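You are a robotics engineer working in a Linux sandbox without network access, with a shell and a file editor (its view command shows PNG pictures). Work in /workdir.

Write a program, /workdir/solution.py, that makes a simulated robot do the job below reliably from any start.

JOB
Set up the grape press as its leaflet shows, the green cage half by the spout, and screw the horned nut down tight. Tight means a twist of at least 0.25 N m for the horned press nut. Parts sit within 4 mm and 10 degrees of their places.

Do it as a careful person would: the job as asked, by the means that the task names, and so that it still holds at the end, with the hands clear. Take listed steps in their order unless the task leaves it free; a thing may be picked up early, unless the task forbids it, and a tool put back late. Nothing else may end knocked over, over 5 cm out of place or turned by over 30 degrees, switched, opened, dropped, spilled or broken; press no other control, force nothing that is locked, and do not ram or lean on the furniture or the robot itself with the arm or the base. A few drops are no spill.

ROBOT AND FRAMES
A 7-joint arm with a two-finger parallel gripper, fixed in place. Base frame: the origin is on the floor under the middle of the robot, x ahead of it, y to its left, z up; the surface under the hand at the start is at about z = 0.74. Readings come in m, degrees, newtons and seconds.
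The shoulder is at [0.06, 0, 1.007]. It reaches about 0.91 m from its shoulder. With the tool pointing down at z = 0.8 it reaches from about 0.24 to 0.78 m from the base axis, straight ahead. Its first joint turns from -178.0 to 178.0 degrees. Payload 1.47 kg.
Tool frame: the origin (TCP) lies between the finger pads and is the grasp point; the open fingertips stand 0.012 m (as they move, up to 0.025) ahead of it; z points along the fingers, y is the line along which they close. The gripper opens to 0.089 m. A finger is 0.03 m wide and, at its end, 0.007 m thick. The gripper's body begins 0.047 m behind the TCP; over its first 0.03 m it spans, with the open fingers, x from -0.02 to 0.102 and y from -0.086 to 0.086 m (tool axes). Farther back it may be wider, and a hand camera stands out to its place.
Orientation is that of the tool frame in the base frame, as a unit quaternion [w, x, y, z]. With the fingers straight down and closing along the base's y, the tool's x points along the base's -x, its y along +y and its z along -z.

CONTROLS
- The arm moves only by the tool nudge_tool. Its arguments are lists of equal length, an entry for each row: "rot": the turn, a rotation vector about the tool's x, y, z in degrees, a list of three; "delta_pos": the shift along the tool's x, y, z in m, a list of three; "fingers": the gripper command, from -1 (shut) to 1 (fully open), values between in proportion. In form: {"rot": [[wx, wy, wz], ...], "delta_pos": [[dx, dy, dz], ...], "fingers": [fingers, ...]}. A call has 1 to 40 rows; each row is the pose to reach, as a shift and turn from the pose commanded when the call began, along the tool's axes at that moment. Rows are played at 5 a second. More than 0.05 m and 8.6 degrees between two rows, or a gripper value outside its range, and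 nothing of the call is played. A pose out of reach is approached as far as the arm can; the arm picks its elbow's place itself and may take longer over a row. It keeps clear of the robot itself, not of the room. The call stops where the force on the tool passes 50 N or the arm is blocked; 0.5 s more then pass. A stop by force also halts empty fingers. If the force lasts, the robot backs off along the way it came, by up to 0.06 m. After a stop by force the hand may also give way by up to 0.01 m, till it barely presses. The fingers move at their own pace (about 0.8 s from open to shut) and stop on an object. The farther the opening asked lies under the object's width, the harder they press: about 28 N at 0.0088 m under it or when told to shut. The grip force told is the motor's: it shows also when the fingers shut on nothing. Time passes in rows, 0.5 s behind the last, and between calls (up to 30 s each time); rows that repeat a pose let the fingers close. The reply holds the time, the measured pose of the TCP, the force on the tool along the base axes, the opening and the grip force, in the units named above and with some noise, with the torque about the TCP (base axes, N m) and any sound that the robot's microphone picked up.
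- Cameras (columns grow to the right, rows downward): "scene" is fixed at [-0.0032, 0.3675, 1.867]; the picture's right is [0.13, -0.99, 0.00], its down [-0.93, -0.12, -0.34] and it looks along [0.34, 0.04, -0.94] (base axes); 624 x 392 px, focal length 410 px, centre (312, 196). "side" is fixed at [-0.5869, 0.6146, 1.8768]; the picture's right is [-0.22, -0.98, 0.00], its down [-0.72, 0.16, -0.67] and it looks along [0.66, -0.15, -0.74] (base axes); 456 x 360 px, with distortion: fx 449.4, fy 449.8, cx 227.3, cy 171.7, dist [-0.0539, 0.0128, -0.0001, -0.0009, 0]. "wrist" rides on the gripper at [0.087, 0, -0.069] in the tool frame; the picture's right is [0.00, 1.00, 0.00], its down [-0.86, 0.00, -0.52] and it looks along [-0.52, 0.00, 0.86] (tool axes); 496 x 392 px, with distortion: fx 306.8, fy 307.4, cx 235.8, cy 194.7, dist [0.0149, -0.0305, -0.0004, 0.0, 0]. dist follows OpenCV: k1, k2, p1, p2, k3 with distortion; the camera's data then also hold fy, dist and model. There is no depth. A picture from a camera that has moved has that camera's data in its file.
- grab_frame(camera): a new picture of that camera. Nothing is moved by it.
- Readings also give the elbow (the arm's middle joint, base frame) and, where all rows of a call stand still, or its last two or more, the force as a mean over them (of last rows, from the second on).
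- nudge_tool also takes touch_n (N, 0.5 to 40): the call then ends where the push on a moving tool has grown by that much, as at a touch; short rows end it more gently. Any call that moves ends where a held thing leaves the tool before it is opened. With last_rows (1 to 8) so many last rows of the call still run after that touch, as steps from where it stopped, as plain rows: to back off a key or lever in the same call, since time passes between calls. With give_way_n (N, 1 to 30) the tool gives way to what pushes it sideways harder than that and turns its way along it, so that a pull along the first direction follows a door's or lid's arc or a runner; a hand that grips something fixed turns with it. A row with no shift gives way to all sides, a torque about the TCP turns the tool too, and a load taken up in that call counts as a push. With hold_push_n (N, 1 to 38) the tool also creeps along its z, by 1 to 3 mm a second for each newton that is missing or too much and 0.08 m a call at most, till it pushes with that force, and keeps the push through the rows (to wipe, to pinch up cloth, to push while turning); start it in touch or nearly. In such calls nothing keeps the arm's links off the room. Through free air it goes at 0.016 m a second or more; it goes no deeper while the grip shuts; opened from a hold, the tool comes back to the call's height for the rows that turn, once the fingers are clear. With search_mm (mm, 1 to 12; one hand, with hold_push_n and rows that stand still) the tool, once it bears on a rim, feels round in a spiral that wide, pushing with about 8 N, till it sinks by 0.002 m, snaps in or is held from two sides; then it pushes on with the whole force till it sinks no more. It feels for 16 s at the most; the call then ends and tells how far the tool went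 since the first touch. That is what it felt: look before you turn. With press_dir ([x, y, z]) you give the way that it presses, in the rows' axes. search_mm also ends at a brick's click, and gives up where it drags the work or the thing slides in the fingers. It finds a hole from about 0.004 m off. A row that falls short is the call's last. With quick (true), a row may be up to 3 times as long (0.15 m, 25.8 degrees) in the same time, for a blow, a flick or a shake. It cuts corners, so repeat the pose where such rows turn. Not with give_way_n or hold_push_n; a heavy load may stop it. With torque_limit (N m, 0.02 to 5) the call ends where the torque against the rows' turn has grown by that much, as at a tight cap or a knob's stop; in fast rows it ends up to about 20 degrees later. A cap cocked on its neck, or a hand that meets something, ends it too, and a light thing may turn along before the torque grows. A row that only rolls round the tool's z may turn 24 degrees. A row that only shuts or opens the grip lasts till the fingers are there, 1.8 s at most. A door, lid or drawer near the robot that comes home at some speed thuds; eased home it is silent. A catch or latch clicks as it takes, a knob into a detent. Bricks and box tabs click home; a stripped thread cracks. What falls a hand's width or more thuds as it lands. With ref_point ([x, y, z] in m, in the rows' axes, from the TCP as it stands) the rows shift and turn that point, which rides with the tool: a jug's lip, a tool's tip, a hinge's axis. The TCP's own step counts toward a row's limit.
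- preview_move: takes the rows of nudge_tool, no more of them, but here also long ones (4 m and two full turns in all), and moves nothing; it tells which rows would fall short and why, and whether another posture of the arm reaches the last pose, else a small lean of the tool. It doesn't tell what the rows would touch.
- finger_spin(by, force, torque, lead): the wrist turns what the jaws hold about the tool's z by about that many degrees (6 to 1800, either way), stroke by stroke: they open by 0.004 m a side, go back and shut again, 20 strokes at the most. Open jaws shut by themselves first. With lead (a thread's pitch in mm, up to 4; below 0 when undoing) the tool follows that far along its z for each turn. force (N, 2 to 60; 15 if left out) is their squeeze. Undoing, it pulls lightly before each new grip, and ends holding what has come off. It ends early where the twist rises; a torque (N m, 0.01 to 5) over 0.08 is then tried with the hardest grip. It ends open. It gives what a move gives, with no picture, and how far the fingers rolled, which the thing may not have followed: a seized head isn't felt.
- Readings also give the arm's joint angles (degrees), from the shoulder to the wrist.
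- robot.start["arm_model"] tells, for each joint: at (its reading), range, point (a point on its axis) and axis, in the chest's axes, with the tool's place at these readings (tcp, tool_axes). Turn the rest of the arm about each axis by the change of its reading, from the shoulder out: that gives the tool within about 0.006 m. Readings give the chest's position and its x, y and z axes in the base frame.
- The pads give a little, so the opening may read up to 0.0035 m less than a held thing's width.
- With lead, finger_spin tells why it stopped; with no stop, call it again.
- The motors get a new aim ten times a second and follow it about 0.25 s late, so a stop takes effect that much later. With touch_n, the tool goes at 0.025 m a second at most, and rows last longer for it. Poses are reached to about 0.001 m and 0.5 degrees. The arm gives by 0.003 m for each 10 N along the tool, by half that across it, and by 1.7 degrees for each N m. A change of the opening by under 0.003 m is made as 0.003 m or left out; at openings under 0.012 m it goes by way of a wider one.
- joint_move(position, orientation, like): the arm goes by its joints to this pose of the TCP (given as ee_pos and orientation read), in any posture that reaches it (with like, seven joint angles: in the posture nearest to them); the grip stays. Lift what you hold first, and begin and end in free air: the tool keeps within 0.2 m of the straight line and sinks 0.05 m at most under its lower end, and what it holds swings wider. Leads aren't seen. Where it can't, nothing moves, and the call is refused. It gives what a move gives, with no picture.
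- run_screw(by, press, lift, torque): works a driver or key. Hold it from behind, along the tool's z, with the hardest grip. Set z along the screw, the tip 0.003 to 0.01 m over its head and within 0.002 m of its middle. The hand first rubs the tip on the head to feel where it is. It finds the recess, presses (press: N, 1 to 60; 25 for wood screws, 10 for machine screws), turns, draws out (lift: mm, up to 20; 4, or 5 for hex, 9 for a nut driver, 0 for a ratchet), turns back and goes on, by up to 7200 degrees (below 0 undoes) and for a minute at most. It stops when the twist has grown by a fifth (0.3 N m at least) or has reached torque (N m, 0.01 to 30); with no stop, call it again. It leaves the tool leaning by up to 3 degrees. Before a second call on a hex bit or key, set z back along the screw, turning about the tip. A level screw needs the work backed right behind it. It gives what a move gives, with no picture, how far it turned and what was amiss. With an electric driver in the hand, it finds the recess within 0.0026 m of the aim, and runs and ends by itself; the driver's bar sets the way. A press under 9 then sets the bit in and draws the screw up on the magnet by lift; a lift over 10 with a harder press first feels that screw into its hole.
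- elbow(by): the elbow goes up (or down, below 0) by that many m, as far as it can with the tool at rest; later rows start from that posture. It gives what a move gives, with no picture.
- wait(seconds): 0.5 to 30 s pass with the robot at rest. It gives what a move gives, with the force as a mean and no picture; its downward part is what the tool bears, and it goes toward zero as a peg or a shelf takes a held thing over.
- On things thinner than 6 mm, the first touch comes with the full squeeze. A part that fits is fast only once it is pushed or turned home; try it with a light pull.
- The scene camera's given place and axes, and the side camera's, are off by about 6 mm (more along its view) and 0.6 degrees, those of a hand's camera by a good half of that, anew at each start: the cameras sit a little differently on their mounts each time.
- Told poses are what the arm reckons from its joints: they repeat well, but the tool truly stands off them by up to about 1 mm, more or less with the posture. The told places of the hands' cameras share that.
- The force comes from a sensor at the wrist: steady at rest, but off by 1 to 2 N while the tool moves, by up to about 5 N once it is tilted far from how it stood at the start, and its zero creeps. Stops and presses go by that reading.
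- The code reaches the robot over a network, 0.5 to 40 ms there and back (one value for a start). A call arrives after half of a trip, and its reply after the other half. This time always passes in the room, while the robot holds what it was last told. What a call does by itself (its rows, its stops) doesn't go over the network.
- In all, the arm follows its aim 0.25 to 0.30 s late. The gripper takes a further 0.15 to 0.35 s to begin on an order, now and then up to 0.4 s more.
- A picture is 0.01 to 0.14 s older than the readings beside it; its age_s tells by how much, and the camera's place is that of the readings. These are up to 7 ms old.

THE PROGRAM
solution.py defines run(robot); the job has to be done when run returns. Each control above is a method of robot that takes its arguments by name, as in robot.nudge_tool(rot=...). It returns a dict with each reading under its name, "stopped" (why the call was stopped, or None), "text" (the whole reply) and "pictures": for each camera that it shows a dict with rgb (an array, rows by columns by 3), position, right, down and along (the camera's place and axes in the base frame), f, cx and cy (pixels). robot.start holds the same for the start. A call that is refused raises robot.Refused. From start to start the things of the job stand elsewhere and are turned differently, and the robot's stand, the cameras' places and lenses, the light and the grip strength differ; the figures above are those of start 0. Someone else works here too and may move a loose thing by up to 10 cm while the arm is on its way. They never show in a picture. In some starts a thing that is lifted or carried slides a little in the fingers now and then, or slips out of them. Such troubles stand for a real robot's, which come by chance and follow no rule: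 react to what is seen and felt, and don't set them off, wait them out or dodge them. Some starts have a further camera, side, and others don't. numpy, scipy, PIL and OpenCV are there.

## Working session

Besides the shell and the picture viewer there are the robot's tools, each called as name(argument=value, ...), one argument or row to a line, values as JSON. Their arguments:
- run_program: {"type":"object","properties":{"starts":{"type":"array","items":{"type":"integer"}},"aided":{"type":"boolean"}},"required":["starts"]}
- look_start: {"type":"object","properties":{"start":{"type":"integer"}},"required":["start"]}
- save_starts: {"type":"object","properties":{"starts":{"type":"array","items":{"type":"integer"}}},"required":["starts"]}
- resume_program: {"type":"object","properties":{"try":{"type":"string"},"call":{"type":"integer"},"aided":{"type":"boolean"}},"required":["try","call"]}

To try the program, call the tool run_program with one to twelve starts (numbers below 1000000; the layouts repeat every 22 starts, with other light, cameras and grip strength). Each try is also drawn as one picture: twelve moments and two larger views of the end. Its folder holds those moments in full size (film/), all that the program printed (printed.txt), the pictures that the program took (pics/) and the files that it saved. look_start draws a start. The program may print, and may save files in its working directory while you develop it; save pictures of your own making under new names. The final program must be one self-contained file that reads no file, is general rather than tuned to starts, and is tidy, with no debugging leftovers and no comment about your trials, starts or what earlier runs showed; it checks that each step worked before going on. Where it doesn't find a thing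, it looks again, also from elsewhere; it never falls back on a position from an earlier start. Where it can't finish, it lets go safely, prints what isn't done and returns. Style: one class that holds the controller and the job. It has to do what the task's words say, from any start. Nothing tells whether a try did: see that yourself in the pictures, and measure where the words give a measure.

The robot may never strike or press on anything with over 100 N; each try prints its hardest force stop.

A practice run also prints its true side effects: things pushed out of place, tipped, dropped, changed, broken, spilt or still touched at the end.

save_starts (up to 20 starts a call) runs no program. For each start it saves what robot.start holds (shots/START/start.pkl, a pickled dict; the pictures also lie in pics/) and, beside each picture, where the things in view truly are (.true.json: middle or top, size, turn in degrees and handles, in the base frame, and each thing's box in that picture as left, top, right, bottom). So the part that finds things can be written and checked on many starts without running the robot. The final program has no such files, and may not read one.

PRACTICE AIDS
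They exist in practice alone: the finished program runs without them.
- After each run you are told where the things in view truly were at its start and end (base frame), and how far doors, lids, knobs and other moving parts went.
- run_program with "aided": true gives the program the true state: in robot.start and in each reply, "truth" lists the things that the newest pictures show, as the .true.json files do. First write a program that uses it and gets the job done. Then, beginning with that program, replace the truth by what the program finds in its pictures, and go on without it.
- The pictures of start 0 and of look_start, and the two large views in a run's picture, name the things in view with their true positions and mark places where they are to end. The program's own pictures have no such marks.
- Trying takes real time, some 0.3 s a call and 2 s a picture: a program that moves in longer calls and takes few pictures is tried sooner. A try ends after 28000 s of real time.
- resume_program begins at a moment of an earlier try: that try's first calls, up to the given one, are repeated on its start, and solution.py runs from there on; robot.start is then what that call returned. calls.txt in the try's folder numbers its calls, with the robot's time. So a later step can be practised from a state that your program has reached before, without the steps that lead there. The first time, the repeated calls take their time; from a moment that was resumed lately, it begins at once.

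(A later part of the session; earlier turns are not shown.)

```bash
cd /workdir && cat src/e_job.py
```

```text
# ---------------------------------------------------------------- the controller and the job

CRUISE = 235    # mm over the table at which the hand and its load clear everything
LEEWAY = 21     # mm that a carried part keeps over the table
SAG = 11        # mm more that it keeps over things, in case it slides down in the fingers
TIGHT = 0.5     # N m
TRIES = 8       # so often a step may fail before the job is given up
MOVES = 70      # so many moves the whole job may take


class PressJob:
    def __init__(self, robot):
        self.robot = robot
        self.arm = arm_from(robot.start)
        self.take_reading(robot.start)
        self.aim = self.tool    # the pose last commanded
        self.fingers = OPEN     # the opening asked, in mm
        self.mount = CAMERA     # the wrist camera in the tool frame
        self.table = 0.74
        self.press = None
        self.area = None        # the bounds of the table top that is known
        self.things = []        # all that is known to stand on the table or in the press
        self.held = None
        self.slots = {}         # for each kind, the slot of the rack that was emptied last
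        self.focus = None       # where the part in work was last known to be
        self.grips = lru_cache(None)(grips)    # kept, so that their costs can follow how they fare
        self.rough_grips = lru_cache(None)(rough_grips)
        self.tight = False

    # ------------------------------------------------------------ moving

    def take_reading(self, reply):
        self.reading = reply
        self.width = reply["gripper_width"] / MM
        self.tool = np.eye(4)
        self.tool[:3, :3] = Rotation.from_quat(np.roll(reply["orientation"], -1)).as_matrix()
        self.tool[:3, 3] = reply["ee_pos"]

    def call(self, control, **arguments):
        """Works a control and tells why it was stopped, if it was."""
        try:
            self.take_reading(getattr(self.robot, control)(**arguments))
        except self.robot.Refused:
            return "refused"
        if self.held:
            self.focus = apply(self.tool @ self.held.in_hand, self.held.shape.middle)
            if self.width < self.held.least or "left the tool" in str(self.reading["stopped"]):
                name, self.held, self.aim = self.held.name, None, self.tool
                raise RuntimeError(f"the {name} slipped out of the fingers")
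        return self.reading["stopped"]

    def play(self, poses, **options):
        """Plays tool poses as the rows of one call and tells why it was stopped, if it was."""
        rows = np.array([untwist(inv(self.aim) @ pose) for pose in poses])
        stopped = self.call("nudge_tool", rot=rows[:, 3:].tolist(), delta_pos=(rows[:, :3] * MM).tolist(),
                            fingers=[float(2 * self.fingers / OPEN - 1)] * len(rows), **options)
        if stopped or "hold_push_n" in options:
            line = np.linspace(0, 1, 400)[:, None] * rows[-1]
            reached = line[norm(line - untwist(inv(self.aim) @ self.tool), axis=1).argmin()]
            poses = [self.aim @ twist(reached)]
        self.aim = poses[-1] if norm(untwist(inv(poses[-1]) @ self.tool)) < 4 else self.tool
        return stopped

    def glide(self, goals, stride=25.0, **options):
        """Goes straight from goal to goal, stride mm a row, and tells why it was stopped, if it was."""
        poses = []
        for start, goal in zip([self.aim, *goals], goals):
            way = untwist(inv(start) @ goal)
            n = int(max(norm(way[:3]) / stride, norm(way[3:]) / 7)) + 1
            poses += [start @ twist(way * (k + 1) / n) for k in range(n)]
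        for first in range(0, len(poses), 40):
            stopped = self.play(poses[first:first + 40], **options)
            if stopped:
                return stopped
        return None

    def move(self, goal, stride=25.0, **options):
        return self.glide([goal], stride, **options)

    def go(self, goal, stride=25.0, **options):
        """Like move, but the way has to be free."""
        stopped = self.move(goal, stride, **options)
        if stopped or norm(self.tool[:3, 3] - goal[:3, 3]) > 6 * MM:
            raise RuntimeError(f"the hand did not get to its place ({stopped or 'out of reach'})")

    def trimmed(self, goal):
        """The pose to command so that the tool, which stands a little off its aim, meets the goal."""
        return shifted(goal, (self.aim - self.tool)[:3, 3] / MM)

    def set_fingers(self, opening):
        self.fingers = min(opening, OPEN)
        self.play([self.aim] * 4)

    def hand_points(self, pose, opening):
        return apply(pose, hand_shape(round(opening)).points)

    def load_points(self, pose):
        """Points on the hand and on what it holds, with the tool at this pose."""
        points = self.hand_points(pose, self.width)
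        if self.held:
            points = np.r_[points, apply(pose @ self.held.in_hand, self.held.shape.points)]
        return points

    def ascent(self, pose):
        """The way from this pose to cruising height: straight up as far as the arm reaches, and
        from there drawn toward the robot. Gives the corner and the end of that way."""
        climb = max(0, CRUISE - (self.load_points(pose)[:, 2].min() - self.table) / MM)
        inward = polar(1, bearing(self.arm, pose[:3, 3]) + 180)[0]
        above = [raised(pose, mm) for mm in np.arange(climb, 0, -10)]
        drawn = [shifted(pose, inward * pull + (0, 0, climb)) for pull in (*range(0, 240, 20), -30, -60)]
        return [next((p for p in poses if posture(self.arm, p, 2) is not None), pose)
                for poses in (above, drawn)]

    def follow(self, poses, **options):
        for pose in poses:
            if norm(pose[:3, 3] - self.aim[:3, 3]) > 3 * MM:
                self.go(pose, **options)

    def reach(self, pose):
        angles = posture(self.arm, pose, 0)
        if angles is None:
            raise RuntimeError("a place is out of reach")
        return angles

    def swing(self, goal, splits=3):
        """Goes to a high pose by the joints; a way that would dip too low is split and raised."""
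        angles = self.reach(goal)
        way = [forward(self.arm, a)[0] for a in np.linspace(self.reading["joint angles"], angles, 11)]
        turn = np.roll(Rotation.from_matrix(goal[:3, :3]).as_quat(), 1)
        if min(gap(self.load_points(pose), self.things) for pose in way[1:-1]) > 15 or not splits:
            stopped = self.call("joint_move", position=goal[:3, 3].tolist(), orientation=turn.tolist(),
                                like=angles.tolist())
            self.aim = self.tool if stopped else goal
            if not stopped:
                return
            if stopped != "refused":
                raise RuntimeError(f"the arm did not get to its place ({stopped})")
            if not splits:
                return self.go(goal)
        self.swing(self.ascent(way[5])[1], splits - 1)
        self.swing(goal, splits - 1)

    def travel(self, goal):
        """Goes up, over at cruising height and feels its way down to the goal."""
        self.follow(self.ascent(self.aim))
        corner, high = self.ascent(goal)
        self.swing(high)
        self.follow([corner, goal], touch_n=10)

    def low_ways(self, goal):
        """Curved ways for the held part to the tool pose goal, each as low as the things under
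        it allow. The lowest and shortest, far from the table's edge, come first: there a part
        that slips does least harm."""
        angles = np.array(self.reading["joint angles"])
        change = self.reach(goal) - angles
        middle = apply(self.held.in_hand, self.held.shape.middle)
        first, last = apply(self.aim, middle), apply(goal, middle)
        n = int(max(norm(last - first) / (14 * MM), norm(change[4:]) / 4.5)) + 6
        t = np.linspace(0, 1, n)[:, None]
        points = self.load_points(np.eye(4))
        points = thinned(points[points[:, 2] > -0.17] - middle, 7 * MM)
        taller = [Bag(shape=thing.shape, pose=raised(thing.pose, SAG)) for thing in self.things]
        height = relief(taller, self.press.pose[:3, 3], 2)
        bends = np.r_[[(0, 0, 0)], polar(0.15, range(0, 360, 45))]
        options = []
        for turning in (t, np.minimum(1, t / 0.7), np.maximum(0, t - 0.3) / 0.7):
            turns_by = np.array([forward(self.arm, angles + change * k)[0][:3, :3] for k in turning])
            cloud = (turns_by @ points.T).transpose(0, 2, 1).astype(np.float32)
            for bend, last_bend in ((a, b) for a in bends for b in bends):
                way = first + (last - first) * t + 3 * t * (1 - t) * ((1 - t) * bend + t * last_bend)
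                floor = (height(cloud + way[:, None]) - cloud[..., 2]).max(1)
                way[:, 2] = maximum_filter1d(floor, 3) + LEEWAY * MM
                outside = (way[:, :2] @ self.area[:, :2].T + self.area[:, 2]).max(1)
                risk = (way[:, 2] + cloud[..., 2].min(1) - self.table + 0.04 + (outside > 0.01)
                        + np.maximum(0, outside + 0.05))
                options.append((norm(np.gradient(way, axis=0), axis=1) @ risk, way, turns_by))
        for _, way, turns_by in sorted(options, key=lambda option: option[0]):
            poses = np.tile(np.eye(4), (n, 1, 1))
            poses[:, :3, :3], poses[:, :3, 3] = turns_by, way - turns_by @ middle
            yield list(poses)

    def carry(self, goal):
        """Takes the held part to the tool pose goal, low and slowly where the arm can."""
        for poses in self.low_ways(goal):
            if all(posture(self.arm, pose, 0) is not None for pose in poses[::3]):
                poses[-1][2, 3] = max(poses[-1][2, 3], goal[2, 3])
                stopped = self.glide(poses, 22)
                if stopped:
                    raise RuntimeError(f"the {self.held.name} did not get to its place ({stopped})")
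                return
        self.travel(self.ascent(goal)[0])

    # ------------------------------------------------------------ seeing

    def snap(self):
        self.call("wait", seconds=0.5)
        picture = self.robot.grab_frame(camera="wrist")["pictures"]["wrist"]
        view = make_view(picture, self.reading["ee_pos"], self.width)
        view.pose = view.tool @ self.mount
        return view

    def look_at(self, place, distance=0.36, turn=0, leans=(-31, -20, -10, 0, -42)):
        """Takes a picture of a place from above; gives a list of the one view, or an empty one."""
        for lean in leans:
            pose = downward(0, 0, 0, bearing(self.arm, place) + turn, lean)
            camera = pose @ CAMERA
            pose[:3, 3] = place - camera[:3, 2] * distance - camera[:3, 3]
            angles = posture(self.arm, pose)
            if angles is not None and angles[3] < 152:
                self.travel(pose)
                return [self.snap()]
        return []

    def add(self, name, pose, model=None):
        """Notes a thing; its task is the step that it fulfils, once it does."""
        thing = Bag(name=name, pose=pose, shape=model or SHAPES[name], task=None)
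        self.things.append(thing)
        return thing

    def forget(self, thing):
        self.things = self.others(thing)

    def others(self, thing):
        return [other for other in self.things if other is not thing]

    def find_press(self):
        """Takes hints from the fixed cameras, then looks along the table until the press shows."""
        hints = [candidates("press", [make_view(picture)], self.table, 1)[0]
                 for name, picture in self.robot.start["pictures"].items() if name != "wrist"]
        places = [pose[:3, 3] for _, pose in sorted(hints, key=lambda hint: -hint[0])]
        start = bearing(self.arm, self.tool[:3, 3])
        places += list(polar(0.55, start + np.array([0, 35, -35, 70, -70, 105, -105]), self.table,
                             self.arm.points[0]))
        for place in places:
            for _ in range(2):
                views = self.look_at(place, 0.45)
                if not views:
                    break
                likeness, pose = candidates("press", views, self.table, 1)[0]
                centred = norm(pose[:3, 3] - place) < 0.06
                if likeness > 1.3 and centred:
                    return pose, views
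                if centred or likeness < 0.6:
                    break
                place = pose[:3, 3]
        raise RuntimeError("the press base was not found")

    def calibrate(self, press, views):
        """Finds the press and the wrist camera's true mount together, from views all round."""
        for turn, lean in ((-140, 0), (-60, -35), (20, 0), (80, -31), (150, -10)):
            views += self.look_at(press[:3, 3] + (0, 0, 0.05), 0.33, turn, (lean, lean - 12))
        steady = Bag(**{**vars(views[0]), "tool": None, "tone": np.mean([v.tone for v in views], 0)})
        fingers = (steady, OPEN_FINGERS, [])
        fit = fit_edges([fingers], lambda x: [inv(CAMERA @ twist(x))], [4, 4, 4, 0, 0, 0],
                        (24, 16, 10, 6, 4, 3, 2))
        mount = CAMERA @ twist(fit.x)
        views[0].pose = views[0].tool @ mount
        press = fit_part("press", press, views[:1], [], [8, 8, 4, 0, 0, 3], (8, 6, 4, 3, 2)).pose
        trusted = views
        for slack, reaches in ((0.1, (10, 8, 6, 4, 3, 2)), (0.4, (4, 3, 2)), (0.4, (3, 2, 2))):
            def poses(x):
                camera = mount @ twist(x[6:12])
                cameras = [shifted(view.tool @ camera, error)
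                           for view, error in zip(trusted, x[12:].reshape(-1, 3))]
                return [inv(camera)] + [inv(pose) @ press @ twist(x[:6]) for pose in cameras]

            spread = [6, 6, 6, 0, 0, 3] + [2] * 3 + [0.5] * 3 + [slack] * 3 * len(trusted)
            fit = fit_edges([fingers] + [(view, SHAPES["press"], []) for view in trusted],
                            poses, spread, reaches)
            press, mount = press @ twist(fit.x[:6]), mount @ twist(fit.x[6:12])
            good = fit.support[1:] > max(0.45, 0.7 * fit.support[1:].max())
            trusted = views if len(trusted) < len(views) else [v for v, ok in zip(views, good) if ok]
        if good.sum() < 4:
            raise RuntimeError("the pictures of the press base do not agree")
        self.mount, self.table, self.focus = mount, press[2, 3], press[:3, 3]
        self.press = self.add("press", press)
        for view in views:
            view.pose = view.tool @ mount
        return views

    def missing(self):
        known = [thing.name for thing in self.things]
        return [name for name, part in KINDS.items() if known.count(name) < part.count]

    def refit(self, thing, views, slack=2.0, nudge=(0, 0, 0, 0)):
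        """Fits a part to the views, leaving it at rest on what it lies on. The fit starts from its
        known pose, moved by the nudge."""
        upright = tilt(thing.pose) < 8
        lean = 2 if upright and thing.name in RACKED else 0
        spread = [slack, slack, 0.4, lean, lean, slack if KINDS[thing.name].period or not upright else 0]
< truncated lines 293-586 >
... 0])), self.things))
        self.set_fingers(OPEN)
        fit = self.refit(thing, [self.snap()])
        if fit.mean < 0.2 and fit.count.sum() > 15:
            raise RuntimeError(f"the {thing.name} is not where it was")
        thing.pose = fit.pose
        pose = (level(thing.pose, way.pads) if tilt(thing.pose) < 4 else thing.pose) @ way.tool
        pose[2, 3] += max(0, self.table + 0.5 * MM - self.hand_points(pose, way.width)[:, 2].min())
        self.set_fingers(plan.opening)
        self.go(raised(shifted(pose, approach), 30), touch_n=6)
        if plan.approach is not None:
            self.go(self.trimmed(shifted(pose, approach)), 2.5, touch_n=5)
        self.go(self.trimmed(pose), 2.5, touch_n=5)
        self.set_fingers(0)
        if self.width < 1.5 or abs(self.width + 0.5 - way.width) > way.slack:
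            raise RuntimeError(f"the fingers closed to {self.width:.0f} mm on the {thing.name}")
        view, pads = self.snap(), self.tool @ inv(way.tool) @ way.pads
        slip = untwist(inv(pads) @ thing.pose @ way.pads) * [1, 0, 1, 0, 1, 0]
        expected = pads @ twist(slip) @ inv(way.pads)
        fit = fit_part(thing.name, expected, [view], self.others(thing), [1.5, 1.5, 0.2, 0.3, 0.3, 1.0])
        fit = fit_held(thing.name, expected, view, self.others(thing), fit)
        if fit.mean < 0.25 and fit.count.sum() > 15:
            raise RuntimeError(f"the {thing.name} does not lie in the fingers as it should")
        thing.in_hand, thing.way, thing.origin = inv(view.tool) @ fit.pose, way, fit.pose
        thing.least = max(1, min(self.width, way.width) - 5 - 4 * (way.slack > 5))    # the opening
        if self.racked(thing):
            x, y, z = apply(inv(self.press.pose), fit.pose[:3, 3]) / MM
            yaw = heading((inv(self.press.pose) @ fit.pose)[:, 0])
            self.slots[thing.name] = step("slot", thing.name, x, y, z, yaw, entry=30 - z)
        self.held = thing
        self.forget(thing)

    def lift(self):
        """Lifts the held part, sliding it out first if it lies under the basin's rim."""
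        self.go(raised(self.aim, 3), 1.5)
        points = self.load_points(self.tool)
        if points[:, 2].min() < self.table + 0.01 and gap(points, [self.press]) < 2:
            for way in (polar(r, a)[0] for r in range(4, 80, 4) for a in range(0, 360, 20)):
                there = points + way * MM
                if gap(there, [self.press], 4) > 3 and gap(there, self.things, 1) > 0:
                    self.go(shifted(self.aim, way), 3, touch_n=6)
                    break
        self.go(raised(self.aim, 35 if self.held.name in RACKED else 12), 6)

    def inspect(self):
        """Finds the held part and the press in one picture; gives the press's pose as seen."""
        thing, view = self.held, self.snap()
        back, pads = inv(view.pose), thing.way.pads
        covers = [(other.shape, back @ other.pose) for other in self.things]
        expected, fits = view.tool @ thing.in_hand, []
        for slid in np.arange(0, 21, 2.5):
            held = raised(expected @ pads, -slid)
            fit = fit_edges([(view, thing.shape, covers)], lambda x: [back @ held @ twist(x) @ inv(pads)],
                            [0.5, 0.3, 1.5, 0.5, 1.5, 0.5], (6, 4, 3, 2, 2))
            fit.pose, fit.mean = held @ twist(fit.x) @ inv(pads), fit.mean - 0.05 * bool(slid)
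            fits.append(fit)
        fit = fit_held(thing.name, expected, view, self.things, max(fits, key=lambda fit: fit.mean))
        thing.pose = fit.pose
        if fit.mean < 0.2 and fit.count.sum() > 15:
            thing.in_hand = inv(view.tool) @ raised(expected, -20)    # it may hang low
            raise RuntimeError(f"the {thing.name} does not show in the fingers as it should")
        thing.in_hand = inv(view.tool) @ thing.pose
        return fit_part("press", self.press.pose, [view], self.others(self.press) + [thing],
                        [0.7, 0.7, 0.4, 0, 0, 0], (3, 2, 2)).pose

    def put(self, task, seat):
        """Brings the held part over its seat, lines it up by sight and sets it in."""
        thing = self.held
        local = inv(self.press.pose) @ seat
        lobby = shifted(seat, self.press.pose[:3, :3] @ task.lobby)
        self.carry(lobby @ inv(thing.in_hand))
        if (self.tool @ thing.in_hand - lobby)[2, 3] > 20 * MM:
            self.inspect()
            self.follow([lobby @ inv(thing.in_hand)], touch_n=6)
        for wide in (0.25, 0.4):    # so much of the way in from the lobby is left for the last
            goal = self.inspect() @ local @ inv(thing.in_hand)
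            beside = shifted(goal, self.press.pose[:3, :3] @ task.lobby * [wide, wide, 0])
            if gap(self.hand_points(goal, self.width), self.things) < -2:
                raise RuntimeError(f"the {thing.name} has shifted too far in the fingers")
            if not (self.move(self.trimmed(raised(beside, task.lobby[2])), 3, touch_n=6)
                    or self.move(self.trimmed(raised(beside, task.entry + 4)), 2, touch_n=6)):
                if self.lower(self.trimmed(goal), seat[2, 3], task.entry > 0):
                    return
            self.go(raised(self.aim, max(5, task.lobby[2] + (goal - self.aim)[2, 3] / MM)), 4)
        raise RuntimeError(f"the {thing.name} did not go down to its seat")

    def lower(self, goal, floor, guided):
        """Lowers the tool to the goal and tells whether the held part has come down to the floor.
        Where a guided part catches, it is eased off and tried a little to the side."""
        asides = [(0, 0, 0), *polar(1.5, range(0, 360, 90)), *polar(3, range(30, 390, 60))]
        for aside in asides * 2 if guided else asides[:1]:
            target, height = shifted(goal, aside), (self.aim - goal)[2, 3] / MM
            if height < 15 and norm(aside) > 2:
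                continue
            self.move(raised(target, height), 1, touch_n=8)
            if height < 15:
                self.move(raised(target, -5), 0.6, touch_n=3)
            elif not (self.move(raised(target, height - 10), 0.7, touch_n=5)
                      or self.move(raised(target, 5), 3, touch_n=6)):
                self.move(raised(goal, 5), 1, touch_n=8)
                self.move(raised(goal, -5), 0.6, touch_n=3)
            self.inspect()
            if self.held.pose[2, 3] - floor < 2.5 * MM:
                return True
            self.go(raised(self.aim, 2.5), 1.5)
        return False

    def release(self):
        """Opens the fingers as far as there is room and draws them off the part."""
        thing, self.held = self.held, None
        thing.pose = self.tool @ thing.in_hand
        play = max((min(self.room(self.tool, thing.way.width + 2 * play, self.things), play), play)
                   for play in (2, 3.5, 6))[1]
        self.set_fingers(thing.way.width + 2 * play)
        self.things.append(thing)
        start = self.aim
        self.go(raised(start, 25), 5)
        self.go(self.hover(start, self.things))
        self.set_fingers(OPEN)
        return thing

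    def fit_in(self, task):
        """Takes a part to its seat, or to a spot on the way, and sees that it stays there."""
        plan = self.plan(task)
        plan.pick.way.cost += 0.7    # if this try fails, another grip is preferred
        self.grasp(plan.pick)
        self.lift()
        self.put(plan.task, plan.seat)
        thing = self.release()
        if tilt(plan.seat) < 1:
            thing.pose = level(thing.pose, thing.way.pads)
            thing.pose[2, 3] = plan.seat[2, 3]
        views = [self.snap()]
        fit = self.refit(thing, views)
        if fit.mean < (0.33 if tilt(plan.seat) < 1 else 0.48):
            raise RuntimeError(f"the {thing.name} did not stay as it was put")
        thing.pose = self.settled(thing.name, standard(thing.name, fit.pose))
        if plan.task is task:
            if not sits(thing.name, thing.pose, self.press.pose @ task.seat):
                raise RuntimeError(f"the {task.label} does not sit well")
            thing.task = task
        plan.pick.way.cost -= 0.7
        if self.to_do() and self.check_seated(views):
            raise RuntimeError("a seated part does not show in its place")

    # ------------------------------------------------------------ the nut

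    def turn(self, axis, by, rate, **options):
        """Turns the tool clockwise about an upright axis, rate degrees a row, and tells why it
        was stopped, if it was."""
        n = int(abs(by) / rate) + 1
        for first in range(0, n, 40):
            turns_by = (frame(yaw=-by / n * (k + 1)) for k in range(min(40, n - first)))
            stopped = self.play([axis @ turn @ inv(axis) @ self.aim for turn in turns_by], **options)
            if stopped:
                return stopped
        return None

    def take_nut(self, nut, pose):
        """Looks at the nut, finds it on the spindle and takes it by its hub; pose is the grip
        as expected. Gives the axis to turn the commanded pose about."""
        view, way = self.snap(), self.grips("nut")[0]
        axis = fit_part("press", self.press.pose, [view], self.others(self.press),
                        [0.7, 0.7, 0.4, 0, 0, 0], (3, 2, 2)).pose
        expected = level(pose @ inv(way.tool), np.eye(4))
        expected[:2, 3] = axis[:2, 3]
        fits = [fit_part("nut", expected @ frame(yaw=yaw), [view], self.others(nut), [0.5, 0.5, 1, 0, 0, 3])
                for yaw in (0, -12, 12, 24, 36, 48)]
        fit = max(fits, key=lambda fit: fit.mean)
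        if fit.mean < 0.35:
            raise RuntimeError("the nut does not show on the spindle")
        nut.pose = fit.pose
        pose = nut.pose @ way.tool
        self.go(raised(pose, 35))
        self.go(self.trimmed(pose), 4, touch_n=5)
        pivot = self.trimmed(axis)
        self.set_fingers(0)
        if abs(self.width - way.width) > 4:
            raise RuntimeError("the fingers missed the nut's hub")
        return pivot

    def tighten(self, axis, zero):
        """Turns on in small steps, in which the fingers come to bear on the horns, and tells
        whether the nut has withstood the twist asked. zero is the twist read in free air."""
        twists = [0.0]
        while self.reading["joint angles"][6] < 165 and len(twists) < 120:
            self.turn(axis, 0.7 if twists[-1] > 0.7 * TIGHT else 1.5, 1)
            self.call("wait", seconds=0.5)
            twists.append(self.reading["moment"][2] - zero)
            if min(twists[-2:]) > TIGHT:
                self.turn(axis, -2, 1)
                return True
        return False

    def screw_down(self):
        """Turns the nut down half a turn at a time, and tightens it once it meets its seat."""
        nut = next(thing for thing in self.things if thing.name == "nut")
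        way, stiff = self.grips("nut")[0], False
        pose = min((nut.pose @ frame(yaw=yaw) @ way.tool for yaw in turns("nut")),
                   key=lambda pose: abs(self.wrist_angle(pose) + 60))
        self.travel(raised(pose, 45))
        self.set_fingers(way.width + 14)
        for _ in range(22):
            zero = self.reading["moment"][2]
            axis = self.take_nut(nut, pose)
            in_hand = inv(self.tool) @ nut.pose
            slack = (nut.pose[2, 3] - self.table) / MM - NUT_SEAT
            if stiff and slack < 2.5:
                self.tight = self.tighten(axis, zero)
            else:
                stiff = self.turn(axis, 160 - self.reading["joint angles"][6], 2.5 if slack < 1.5 else 7,
                                  hold_push_n=4, torque_limit=0.35)
            nut.pose = level(self.tool @ in_hand, np.eye(4))
            self.set_fingers(way.width + 14)
            self.aim = self.tool
            self.go(raised(self.aim, 45), 12)
            if self.tight:
                return
            back = 180 * (self.reading["joint angles"][6] > 35)
            self.turn(axis, -back, 7.5)
            pose = nut.pose @ frame(yaw=back) @ way.tool
        raise RuntimeError("the nut did not get tight")

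    def wrist_angle(self, pose):
        angles = posture(self.arm, pose)
        return np.inf if angles is None else angles[6]

    # ------------------------------------------------------------ the job

    def let_go(self):
        """Empties the hand and lifts it clear. A held part is put back where it was taken or,
        failing that, set down on what is under it."""
        try:
            self.call("wait", seconds=1)
            if self.held:
                thing = self.held
                self.follow(self.ascent(self.aim)[:1], stride=6)
                self.put(step(thing.name, thing.name, entry=30 * (thing.name in RACKED)), thing.origin)
        except RuntimeError:
            if self.held:
                self.move(raised(self.aim, -(self.aim[2, 3] - self.table) / MM), 3, touch_n=4)
        if self.held:
            self.release()
        if self.fingers < OPEN:
            self.set_fingers(max(self.fingers, self.width + 8))
        self.move(raised(self.aim, 30), 5)
        self.follow(self.ascent(self.aim))
        self.set_fingers(OPEN)

    def recover(self):
        """After a mishap, frees the hand and finds out how things lie where it happened."""
        self.let_go()
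        views = self.look_round(np.r_[self.focus[:2], self.table + 0.04])
        self.review(views)
        self.search(views, [self.focus], 0.5)
        for thing in self.check_seated(views) if self.to_do() else ():
            self.forget(thing)
        if self.missing():
            self.survey(views)

    def to_do(self):
        return [task for task in STEPS if not any(thing.task is task for thing in self.things)]

    def work(self):
        """Does the steps in their order, and takes each up again after a mishap."""
        mishaps, upset = Counter(), False
        for _ in range(MOVES):
            try:
                if upset:
                    self.recover()
                upset = False
                if not self.to_do():
                    return self.screw_down()
                self.fit_in(self.to_do()[0])
            except RuntimeError as error:
                upset = True
                mishaps[len(self.to_do())] += 1
                if max(mishaps.values()) >= TRIES:
                    raise
                print(f"Looking again: {error}.")
        raise RuntimeError("the job takes too many moves")

    def run(self):
        try:
            self.survey(self.calibrate(*self.find_press()))
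            self.work()
        except RuntimeError as error:
            print(f"Stopping: {error}.")
        try:
            self.let_go()
        except RuntimeError as error:
            print(f"The hand may not be clear: {error}.")
        undone = [task.label for task in self.to_do()] + ["tightening the nut"] * (not self.tight)
        print("Not done: " + ", ".join(undone) + "." if undone else "The press is set up and tight.")


def run(robot):
    PressJob(robot).run()
```

```bash
cd /workdir && sed -n 290,590p src/e_job.py
```

```text
        upright = tilt(thing.pose) < 8
        lean = 2 if upright and thing.name in RACKED else 0
        spread = [slack, slack, 0.4, lean, lean, slack if KINDS[thing.name].period or not upright else 0]
        return fit_part(thing.name, thing.pose @ frame(*nudge), views, self.others(thing), spread)

    def settled(self, name, pose):
        """The pose set exactly on the table, if the part rests there."""
        model = SHAPES[name]
        for pitch in (0, *RESTS[name]) if name in ("pin", "strainer", "sleeve") else (0,):
            rest = frame(yaw=heading(pose[:, 1]) - 90, pitch=pitch)
            z = self.table - (apply(rest, model.points)[:, 2].min() if pitch else -KINDS[name].foot * MM)
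            rest[:3, 3] = apply(pose, model.middle) - apply(rest, model.middle)
            if norm(untwist(inv(rest) @ pose)[3:]) < (7 if pitch else 4) and abs(rest[2, 3] - z) < 3.5 * MM:
                rest[2, 3] = z
                return rest
        return pose

    def detect(self, views):
        """Adds the parts that are missing so far and show in the views."""
        for name in self.missing():
            part, found = KINDS[name], []
            for likeness, pose in candidates(name, views, self.table, part.count + 3):
                if likeness < part.proof - 0.9:
                    continue
                starts = (0, 18, -18) if name in ("green", "black") else (0,)
                fit = max((self.refit(Bag(name=name, pose=pose), views, 3, (0, 0, 0, yaw)) for yaw in starts),
                          key=lambda fit: fit.mean)
                if len(starts) == 1 or (greenness(fit.pose, views) > 0.25) == (name == "green"):
                    found.append((likeness + fit.mean, fit.pose))
            for proof, pose in sorted(found, key=lambda item: -item[0]):
                rivals = [thing for thing in self.things if thing.name != "rack"
                          or name not in RACKED]
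                free = gap(apply(pose, SHAPES[name].core), rivals, overhangs=True) > 0
                if proof > part.proof and free and name in self.missing():
                    self.add(name, self.settled(name, pose))

    def survey(self, views):
        """Looks over the table round the press until every part is found."""
        first = [(120, -330), (-70, -330), (-90, -170), (130, -90), (140, 110), (-20, 190),
                 (-50, 350), (130, 330)]
        further = [(200, 0), (40, 500), (-180, 330), (-200, 0), (-200, -330), (40, -500)]
        for spots in (first, further):
            for x, y in spots:
                views += self.look_at(apply(self.press.pose, (x * MM, y * MM, 0)))
            if not any(thing.name == "leaflet" for thing in self.things):
                sheet = leaflet_shape(views, self.press.pose)
                if sheet:
                    self.add("leaflet", self.press.pose, sheet)
            self.review(views)
            self.detect(views)
            if not self.missing():
                break
        places = apply(self.press.pose, np.c_[first, np.zeros(len(first))] * MM)
        self.search(views, [self.focus, *places], 0.4)
        if self.area is None:
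            known = [apply(t.pose, t.shape.points)[:, :2] for t in self.things if t.name != "leaflet"]
            self.area = ConvexHull(np.vstack(known)).equations

    def review(self, views):
        """Checks the loose parts against new views and forgets those that have gone."""
        for thing in self.loose():
            fit = self.refit(thing, views)
            if fit.count.sum() > 30:
                thing.pose = self.settled(thing.name, np.r_[fit.pose[:2], thing.pose[2:3], fit.pose[3:]])
                if fit.mean < (0.4 if tilt(thing.pose) < 8 else 0.55):
                    self.forget(thing)

    def search(self, views, places, proof):
        """Hunts round the places for the missing parts, however they may lie, and adds those
        that show with this proof. Where one shows in doubt, it is looked at again."""
        for name in self.missing():
            while name in self.missing() and name in RESTS:
                seats = [self.press.pose @ task.seat for task in self.to_do() if task.name == name]
                fits = [fit for place in places
                        for fit in hunt(name, views, self.things, np.r_[place[:2], self.table], seats[:1])]
                fit = max(fits, key=lambda fit: fit.proof, default=None)
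                if fit and 0.25 < fit.proof < 0.7:
                    place = apply(fit.pose, SHAPES[name].middle)
                    views += self.look_round(place, 25)
                    fit = [*hunt(name, views, self.things, np.r_[place[:2], self.table], [fit.pose]), fit][0]
                if not fit or fit.proof < proof:
                    break
                self.add(name, self.settled(name, fit.pose))

    def check_seated(self, views):
        """Takes the seated parts for loose again that show out of their places, and with them all
        that lies on them. Gives the parts that should show in the views, but don't."""
        least, moved, unseen = 50 * len(views) ** 0.5, [], []
        for thing in sorted((thing for thing in self.things if thing.task), key=lambda thing: thing.pose[2, 3]):
            fit = self.refit(thing, views)
            if fit.count.sum() > least and fit.mean < 0.5:
                nudged = [self.refit(thing, views, 3, (*by, yaw))
                          for by in polar(6, range(0, 360, 60)) for yaw in (0, 8, -8)]
                fallen = hunt(thing.name, views, self.others(thing), self.press.pose[:3, 3], [fit.pose])
                rivals = [f for f in nudged if f.count.sum() > least and f.mean > fit.mean + 0.25]
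                fit = max([fit, *rivals, *(f for f in fallen if f.proof > 0.65)], key=lambda fit: fit.mean)
            shows = fit.count.sum() > least and fit.mean > 0.5
            if (shows and not sits(thing.name, fit.pose, self.press.pose @ thing.task.seat, 1.15)
                    or rests_on(thing, moved)):
                thing.pose, thing.task = fit.pose if shows else thing.pose, None
                moved.append(thing)
            elif fit.count.sum() > 1.4 * least and fit.mean < 0.2:
                unseen.append(thing)
        return unseen

    def look_round(self, place, side=0):
        """Views of one place from several sides."""
        views = []
        for turn, lean in ((0, -31), (80, -5), (-80, -5), (0, -55), (0, -5), (50, -20), (-50, -20), (0, -45)):
            if len(views) < 4:
                views += self.look_at(place, 0.33, turn + side, (lean, lean - 10))
        return views

    def loose(self):
        return [thing for thing in self.things if thing.name in RESTS and not thing.task]

    # ------------------------------------------------------------ planning

    def room(self, pose, opening, things, approach=None):
        """The hand's clearance in mm at this pose and all the way up from it; with an approach,
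        on the way to that place beside it and up from there."""
        points = self.hand_points(pose, opening)
        if points[:, 2].min() < self.table + 0.8 * MM:
            return -1.0
        if approach is None:
            return gap(points, things, 6.0)
        clear = gap(points + approach * MM, things, 6.0)
        for share in (0, 0.3, 0.6):
            clear = gap(points + approach * MM * share, things, clear, overhangs=True) if clear > 0 else clear
        return clear

    def pick_plan(self, thing, way, others, straight=False):
        """How to take the thing with this grip: the tool's pose, the opening, the approach if it
        is not from straight above, and a cost."""
        pose = thing.pose @ way.tool
        if too_flat(pose) or self.room(pose, way.width + 5, []) < 0:
            return None
        points = self.hand_points(pose, way.width + 5)
        if gap(points, [*others, thing], 1, overhangs=True) < 0.5:
            return None
        if posture(self.arm, pose) is None or posture(self.arm, raised(pose, 95)) is None:
            return None
        sideways = unit(np.cross(pose[:3, 1], (0, 0, 1)))
        slanted = [] if straight else [-35 * pose[:3, 2], *(sideways * mm for mm in (20, -20, 40, -40))]
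        for approach in (None, *slanted):
            options = []
            for play in (7, 4.5, 2.5):
                clear = min(self.room(pose, way.width + 2 * play, others, approach),
                            self.room(pose, way.width, others, approach))
                if self.room(pose, way.width + 2 * play, [thing], approach) > 0:
                    options.append((min(clear, play), play))
                if clear >= play:
                    break
            clear, play = max(options, default=(0, 0))
            if clear >= 0.5:
                cost = way.cost + 6 / clear + 6 * abs(pose[2, 1]) + 2 * (approach is not None)
                return Bag(thing=thing, way=way, pose=pose, opening=way.width + 2 * play,
                           approach=approach, cost=cost)
        return None

    def place_plan(self, task, way, seat, things):
        """How to bring a part that is held with this grip to the seat: its pose there and a cost."""
        options, over = [], SPINDLE_TOP + LEEWAY + SAG - task.seat[2, 3] / MM
        for exact in (seat @ frame(yaw=turn) for turn in turns(task.name)):
            for pose in self.fudges(task.name, way, exact):
                angles = posture(self.arm, pose @ way.tool)
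                if angles is not None and posture(self.arm, raised(pose, over) @ way.tool) is not None:
                    cost = norm(untwist(inv(exact) @ pose)) / 3 + abs(angles[6]) / 200
                    options.append(Bag(pose=pose, cost=cost))
        best = None
        for option in sorted(options, key=lambda option: option.cost):
            if best and option.cost + 1 >= best.cost:
                break
            clear = self.room(option.pose @ way.tool, way.width + 4, things)
            option.cost += 6 / max(clear, 0.1)
            if clear >= 0.5 and (not best or option.cost < best.cost):
                best = option
        return best

    def fudges(self, name, way, pose):
        """Poses at or close by the seat: a block may have to leave room for the inner finger."""
        if name != "block":
            return [pose]
        outward = np.sign(apply(inv(pose), self.press.pose[:3, 3])[1]) * -1
        end = np.sign(way.pads[0, 3])
        return [pose @ frame(0, outward * out, 0, outward * end * yaw)
                for out, yaw in ((0, 0), (0.7, 2), (1.2, 3), (1.8, 4))]

    def racked(self, thing):
        return thing.name in RACKED and tilt(thing.pose) < 10 and thing.pose[2, 3] < self.table + 0.025

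    def strays(self):
        """The loose parts that lie in the press or on other things, the highest first."""
        found = [thing for thing in self.loose()
                 if not self.racked(thing) and rests_on(thing, self.others(thing))]
        return sorted(found, key=lambda thing: -apply(thing.pose, thing.shape.middle)[2])

    def plan(self, task):
        """The next move toward this task. Parts that lie in the way are cleared first."""
        parts, strays = [thing for thing in self.loose() if thing.name == task.name], self.strays()
        if len(strays) > 1 or strays and strays[0].name != task.name:
            parts, plan = strays, self.to_rack(strays[0]) or self.detour(strays[:1])
        elif parts:
            parts, things = strays or parts, self.others(strays[0]) if strays else self.things
            plan = (self.direct(task, parts, things) or self.to_rack(parts[0])
                    or self.detour(parts, task, things))
        else:
            raise RuntimeError(f"the {task.label} was not found")
        return plan or self.make_room(parts[0])

    def make_room(self, part):
        """A way to move off one of the loose parts that hem this one in."""
        points = apply(part.pose, part.shape.points)
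        gaps = [(gap(points, [other], 50), other) for other in self.loose()
                if other is not part and not self.racked(other)]
        for distance, other in sorted(gaps, key=lambda item: item[0]):
            plan = distance < 50 and self.detour([other], shunned=[part])
            if plan:
                return plan
        raise RuntimeError(f"no way was found to take the {part.name}")

    def to_rack(self, part):
        """A way to stand a fallen part in the slot of the rack that it came from, if there is one."""
        slot = self.slots.get(part.name)
        return slot and not self.racked(part) and self.direct(slot, [part], self.others(part))

    def direct(self, task, parts, things):
        """The cheapest way to take one of these parts straight to the seat, if there is one."""
        seat, best = self.press.pose @ task.seat, None
        for way in sorted(self.grips(task.name), key=lambda way: way.cost):
            if best and way.cost + 2.3 >= best.cost:
                break
            place = self.place_plan(task, way, seat, things)
            for pick in filter(None, (self.pick_plan(part, way, self.others(part)) for part in parts if place)):
                cost = pick.cost + place.cost + norm(pick.pose[:3, 3] - seat[:3, 3]) * 4 * (len(parts) > 1)
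                if not best or cost < best.cost:
                    best = Bag(pick=pick, task=task, seat=place.pose, cost=cost)
        return best

    def detour(self, parts, task=None, things=None, shunned=()):
        """A way to move one of these parts to a free spot on the table; with a task, to one from
        which it can go on to its seat. If it can't be turned upright yet, it is moved as it lies."""
        name = parts[0].name
        ways = sorted(self.grips(name) + self.rough_grips(name), key=lambda way: (way.slack, way.cost))
        picks = [self.pick_plan(part, way, self.others(part)) for part in parts for way in ways]
        picks = sorted(filter(None, picks), key=lambda pick: pick.cost + 2 * pick.pose[2, 2])
        ends = sorted((way for way in ways if task and way.slack < 5),
                      key=lambda way: not self.place_plan(task, way, self.press.pose @ task.seat, things))
        for angle in (*SET_DOWNS.get(name, (0, 25, 45, 65, 75)), None):
            options = ((pick, pick.thing.pose if angle is None else tipped(pick.way, angle)) for pick in picks)
            for pick, turn in islice((o for o in options if from_above(name, o[1], o[0].way)), 6):
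                if angle is None:
                    onward = (way for way in ways if from_above(name, np.eye(4), way))
                else:
                    onward = ends if not 0 < angle < 80 else []
                onward = list(islice((way for way in onward if from_above(name, turn, way)), 4))
                there = Bag(name=name, shape=pick.thing.shape, pose=pick.thing.pose)
                others = self.others(pick.thing)
                for there.pose in islice(self.free_spots(pick.thing, turn, shunned), 72):
                    plans = (self.pick_plan(there, way, others, True) for way in [pick.way, *onward])
                    if next(plans) and (not onward or any(plans)):
                        return Bag(pick=pick, task=step(name, name), seat=there.pose)
        return None

    def free_spots(self, thing, turn, shunned):
        """Poses on the table with room round the part when it is turned like this, and well
        away from the shunned things; those that are near and in easy reach come first."""
        points, middle = apply(turn, thing.shape.points), apply(turn, thing.shape.middle)
        rest = frame(*-middle[:2] / MM, -points[:, 2].min() / MM) @ turn
        spots = [self.press.pose @ frame(x, y) for x in range(-120, 241, 30) for y in range(-420, 421, 30)]
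        others = self.others(thing)
        room = [gap(spot[None, :3, 3], others, 90) for spot in spots]
        costs = [abs(norm((spot[:3, 3] - self.arm.points[0])[:2]) - 0.5) - 3 * clear * MM
                 + 0.7 * norm((spot - thing.pose)[:2, 3]) for spot, clear in zip(spots, room)]
        for k in np.argsort(costs):
            for yaw in range(0, 360, 30) if room[k] > 30 else ():
                pose = spots[k] @ frame(yaw=yaw) @ rest
                points = apply(pose, thing.shape.points)
                inside = (points[:, :2] @ self.area[:, :2].T + self.area[:, 2]).max() < 0
                if inside and gap(points, others) > 15 and gap(points, shunned, 61) > 60:
                    yield pose

    # ------------------------------------------------------------ handling

    def hover(self, pose, things):
        """The lowest of a few heights over the pose at which the open hand has room."""
        for height in (95, 130, 170):
            if gap(self.hand_points(raised(pose, height), OPEN), things) > 12:
                break
        return raised(pose, height)

    def grasp(self, plan):
        """Looks at the part from close by and takes it."""
        thing, way = plan.thing, plan.way
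        approach = (0, 0, 0) if plan.approach is None else plan.approach
        self.focus = apply(thing.pose, thing.shape.middle)
        self.travel(self.hover(shifted(plan.pose, approach * np.array([1, 1, 0])), self.things))
        self.set_fingers(OPEN)
        fit = self.refit(thing, [self.snap()])
        if fit.mean < 0.2 and fit.count.sum() > 15:
            raise RuntimeError(f"the {thing.name} is not where it was")
```

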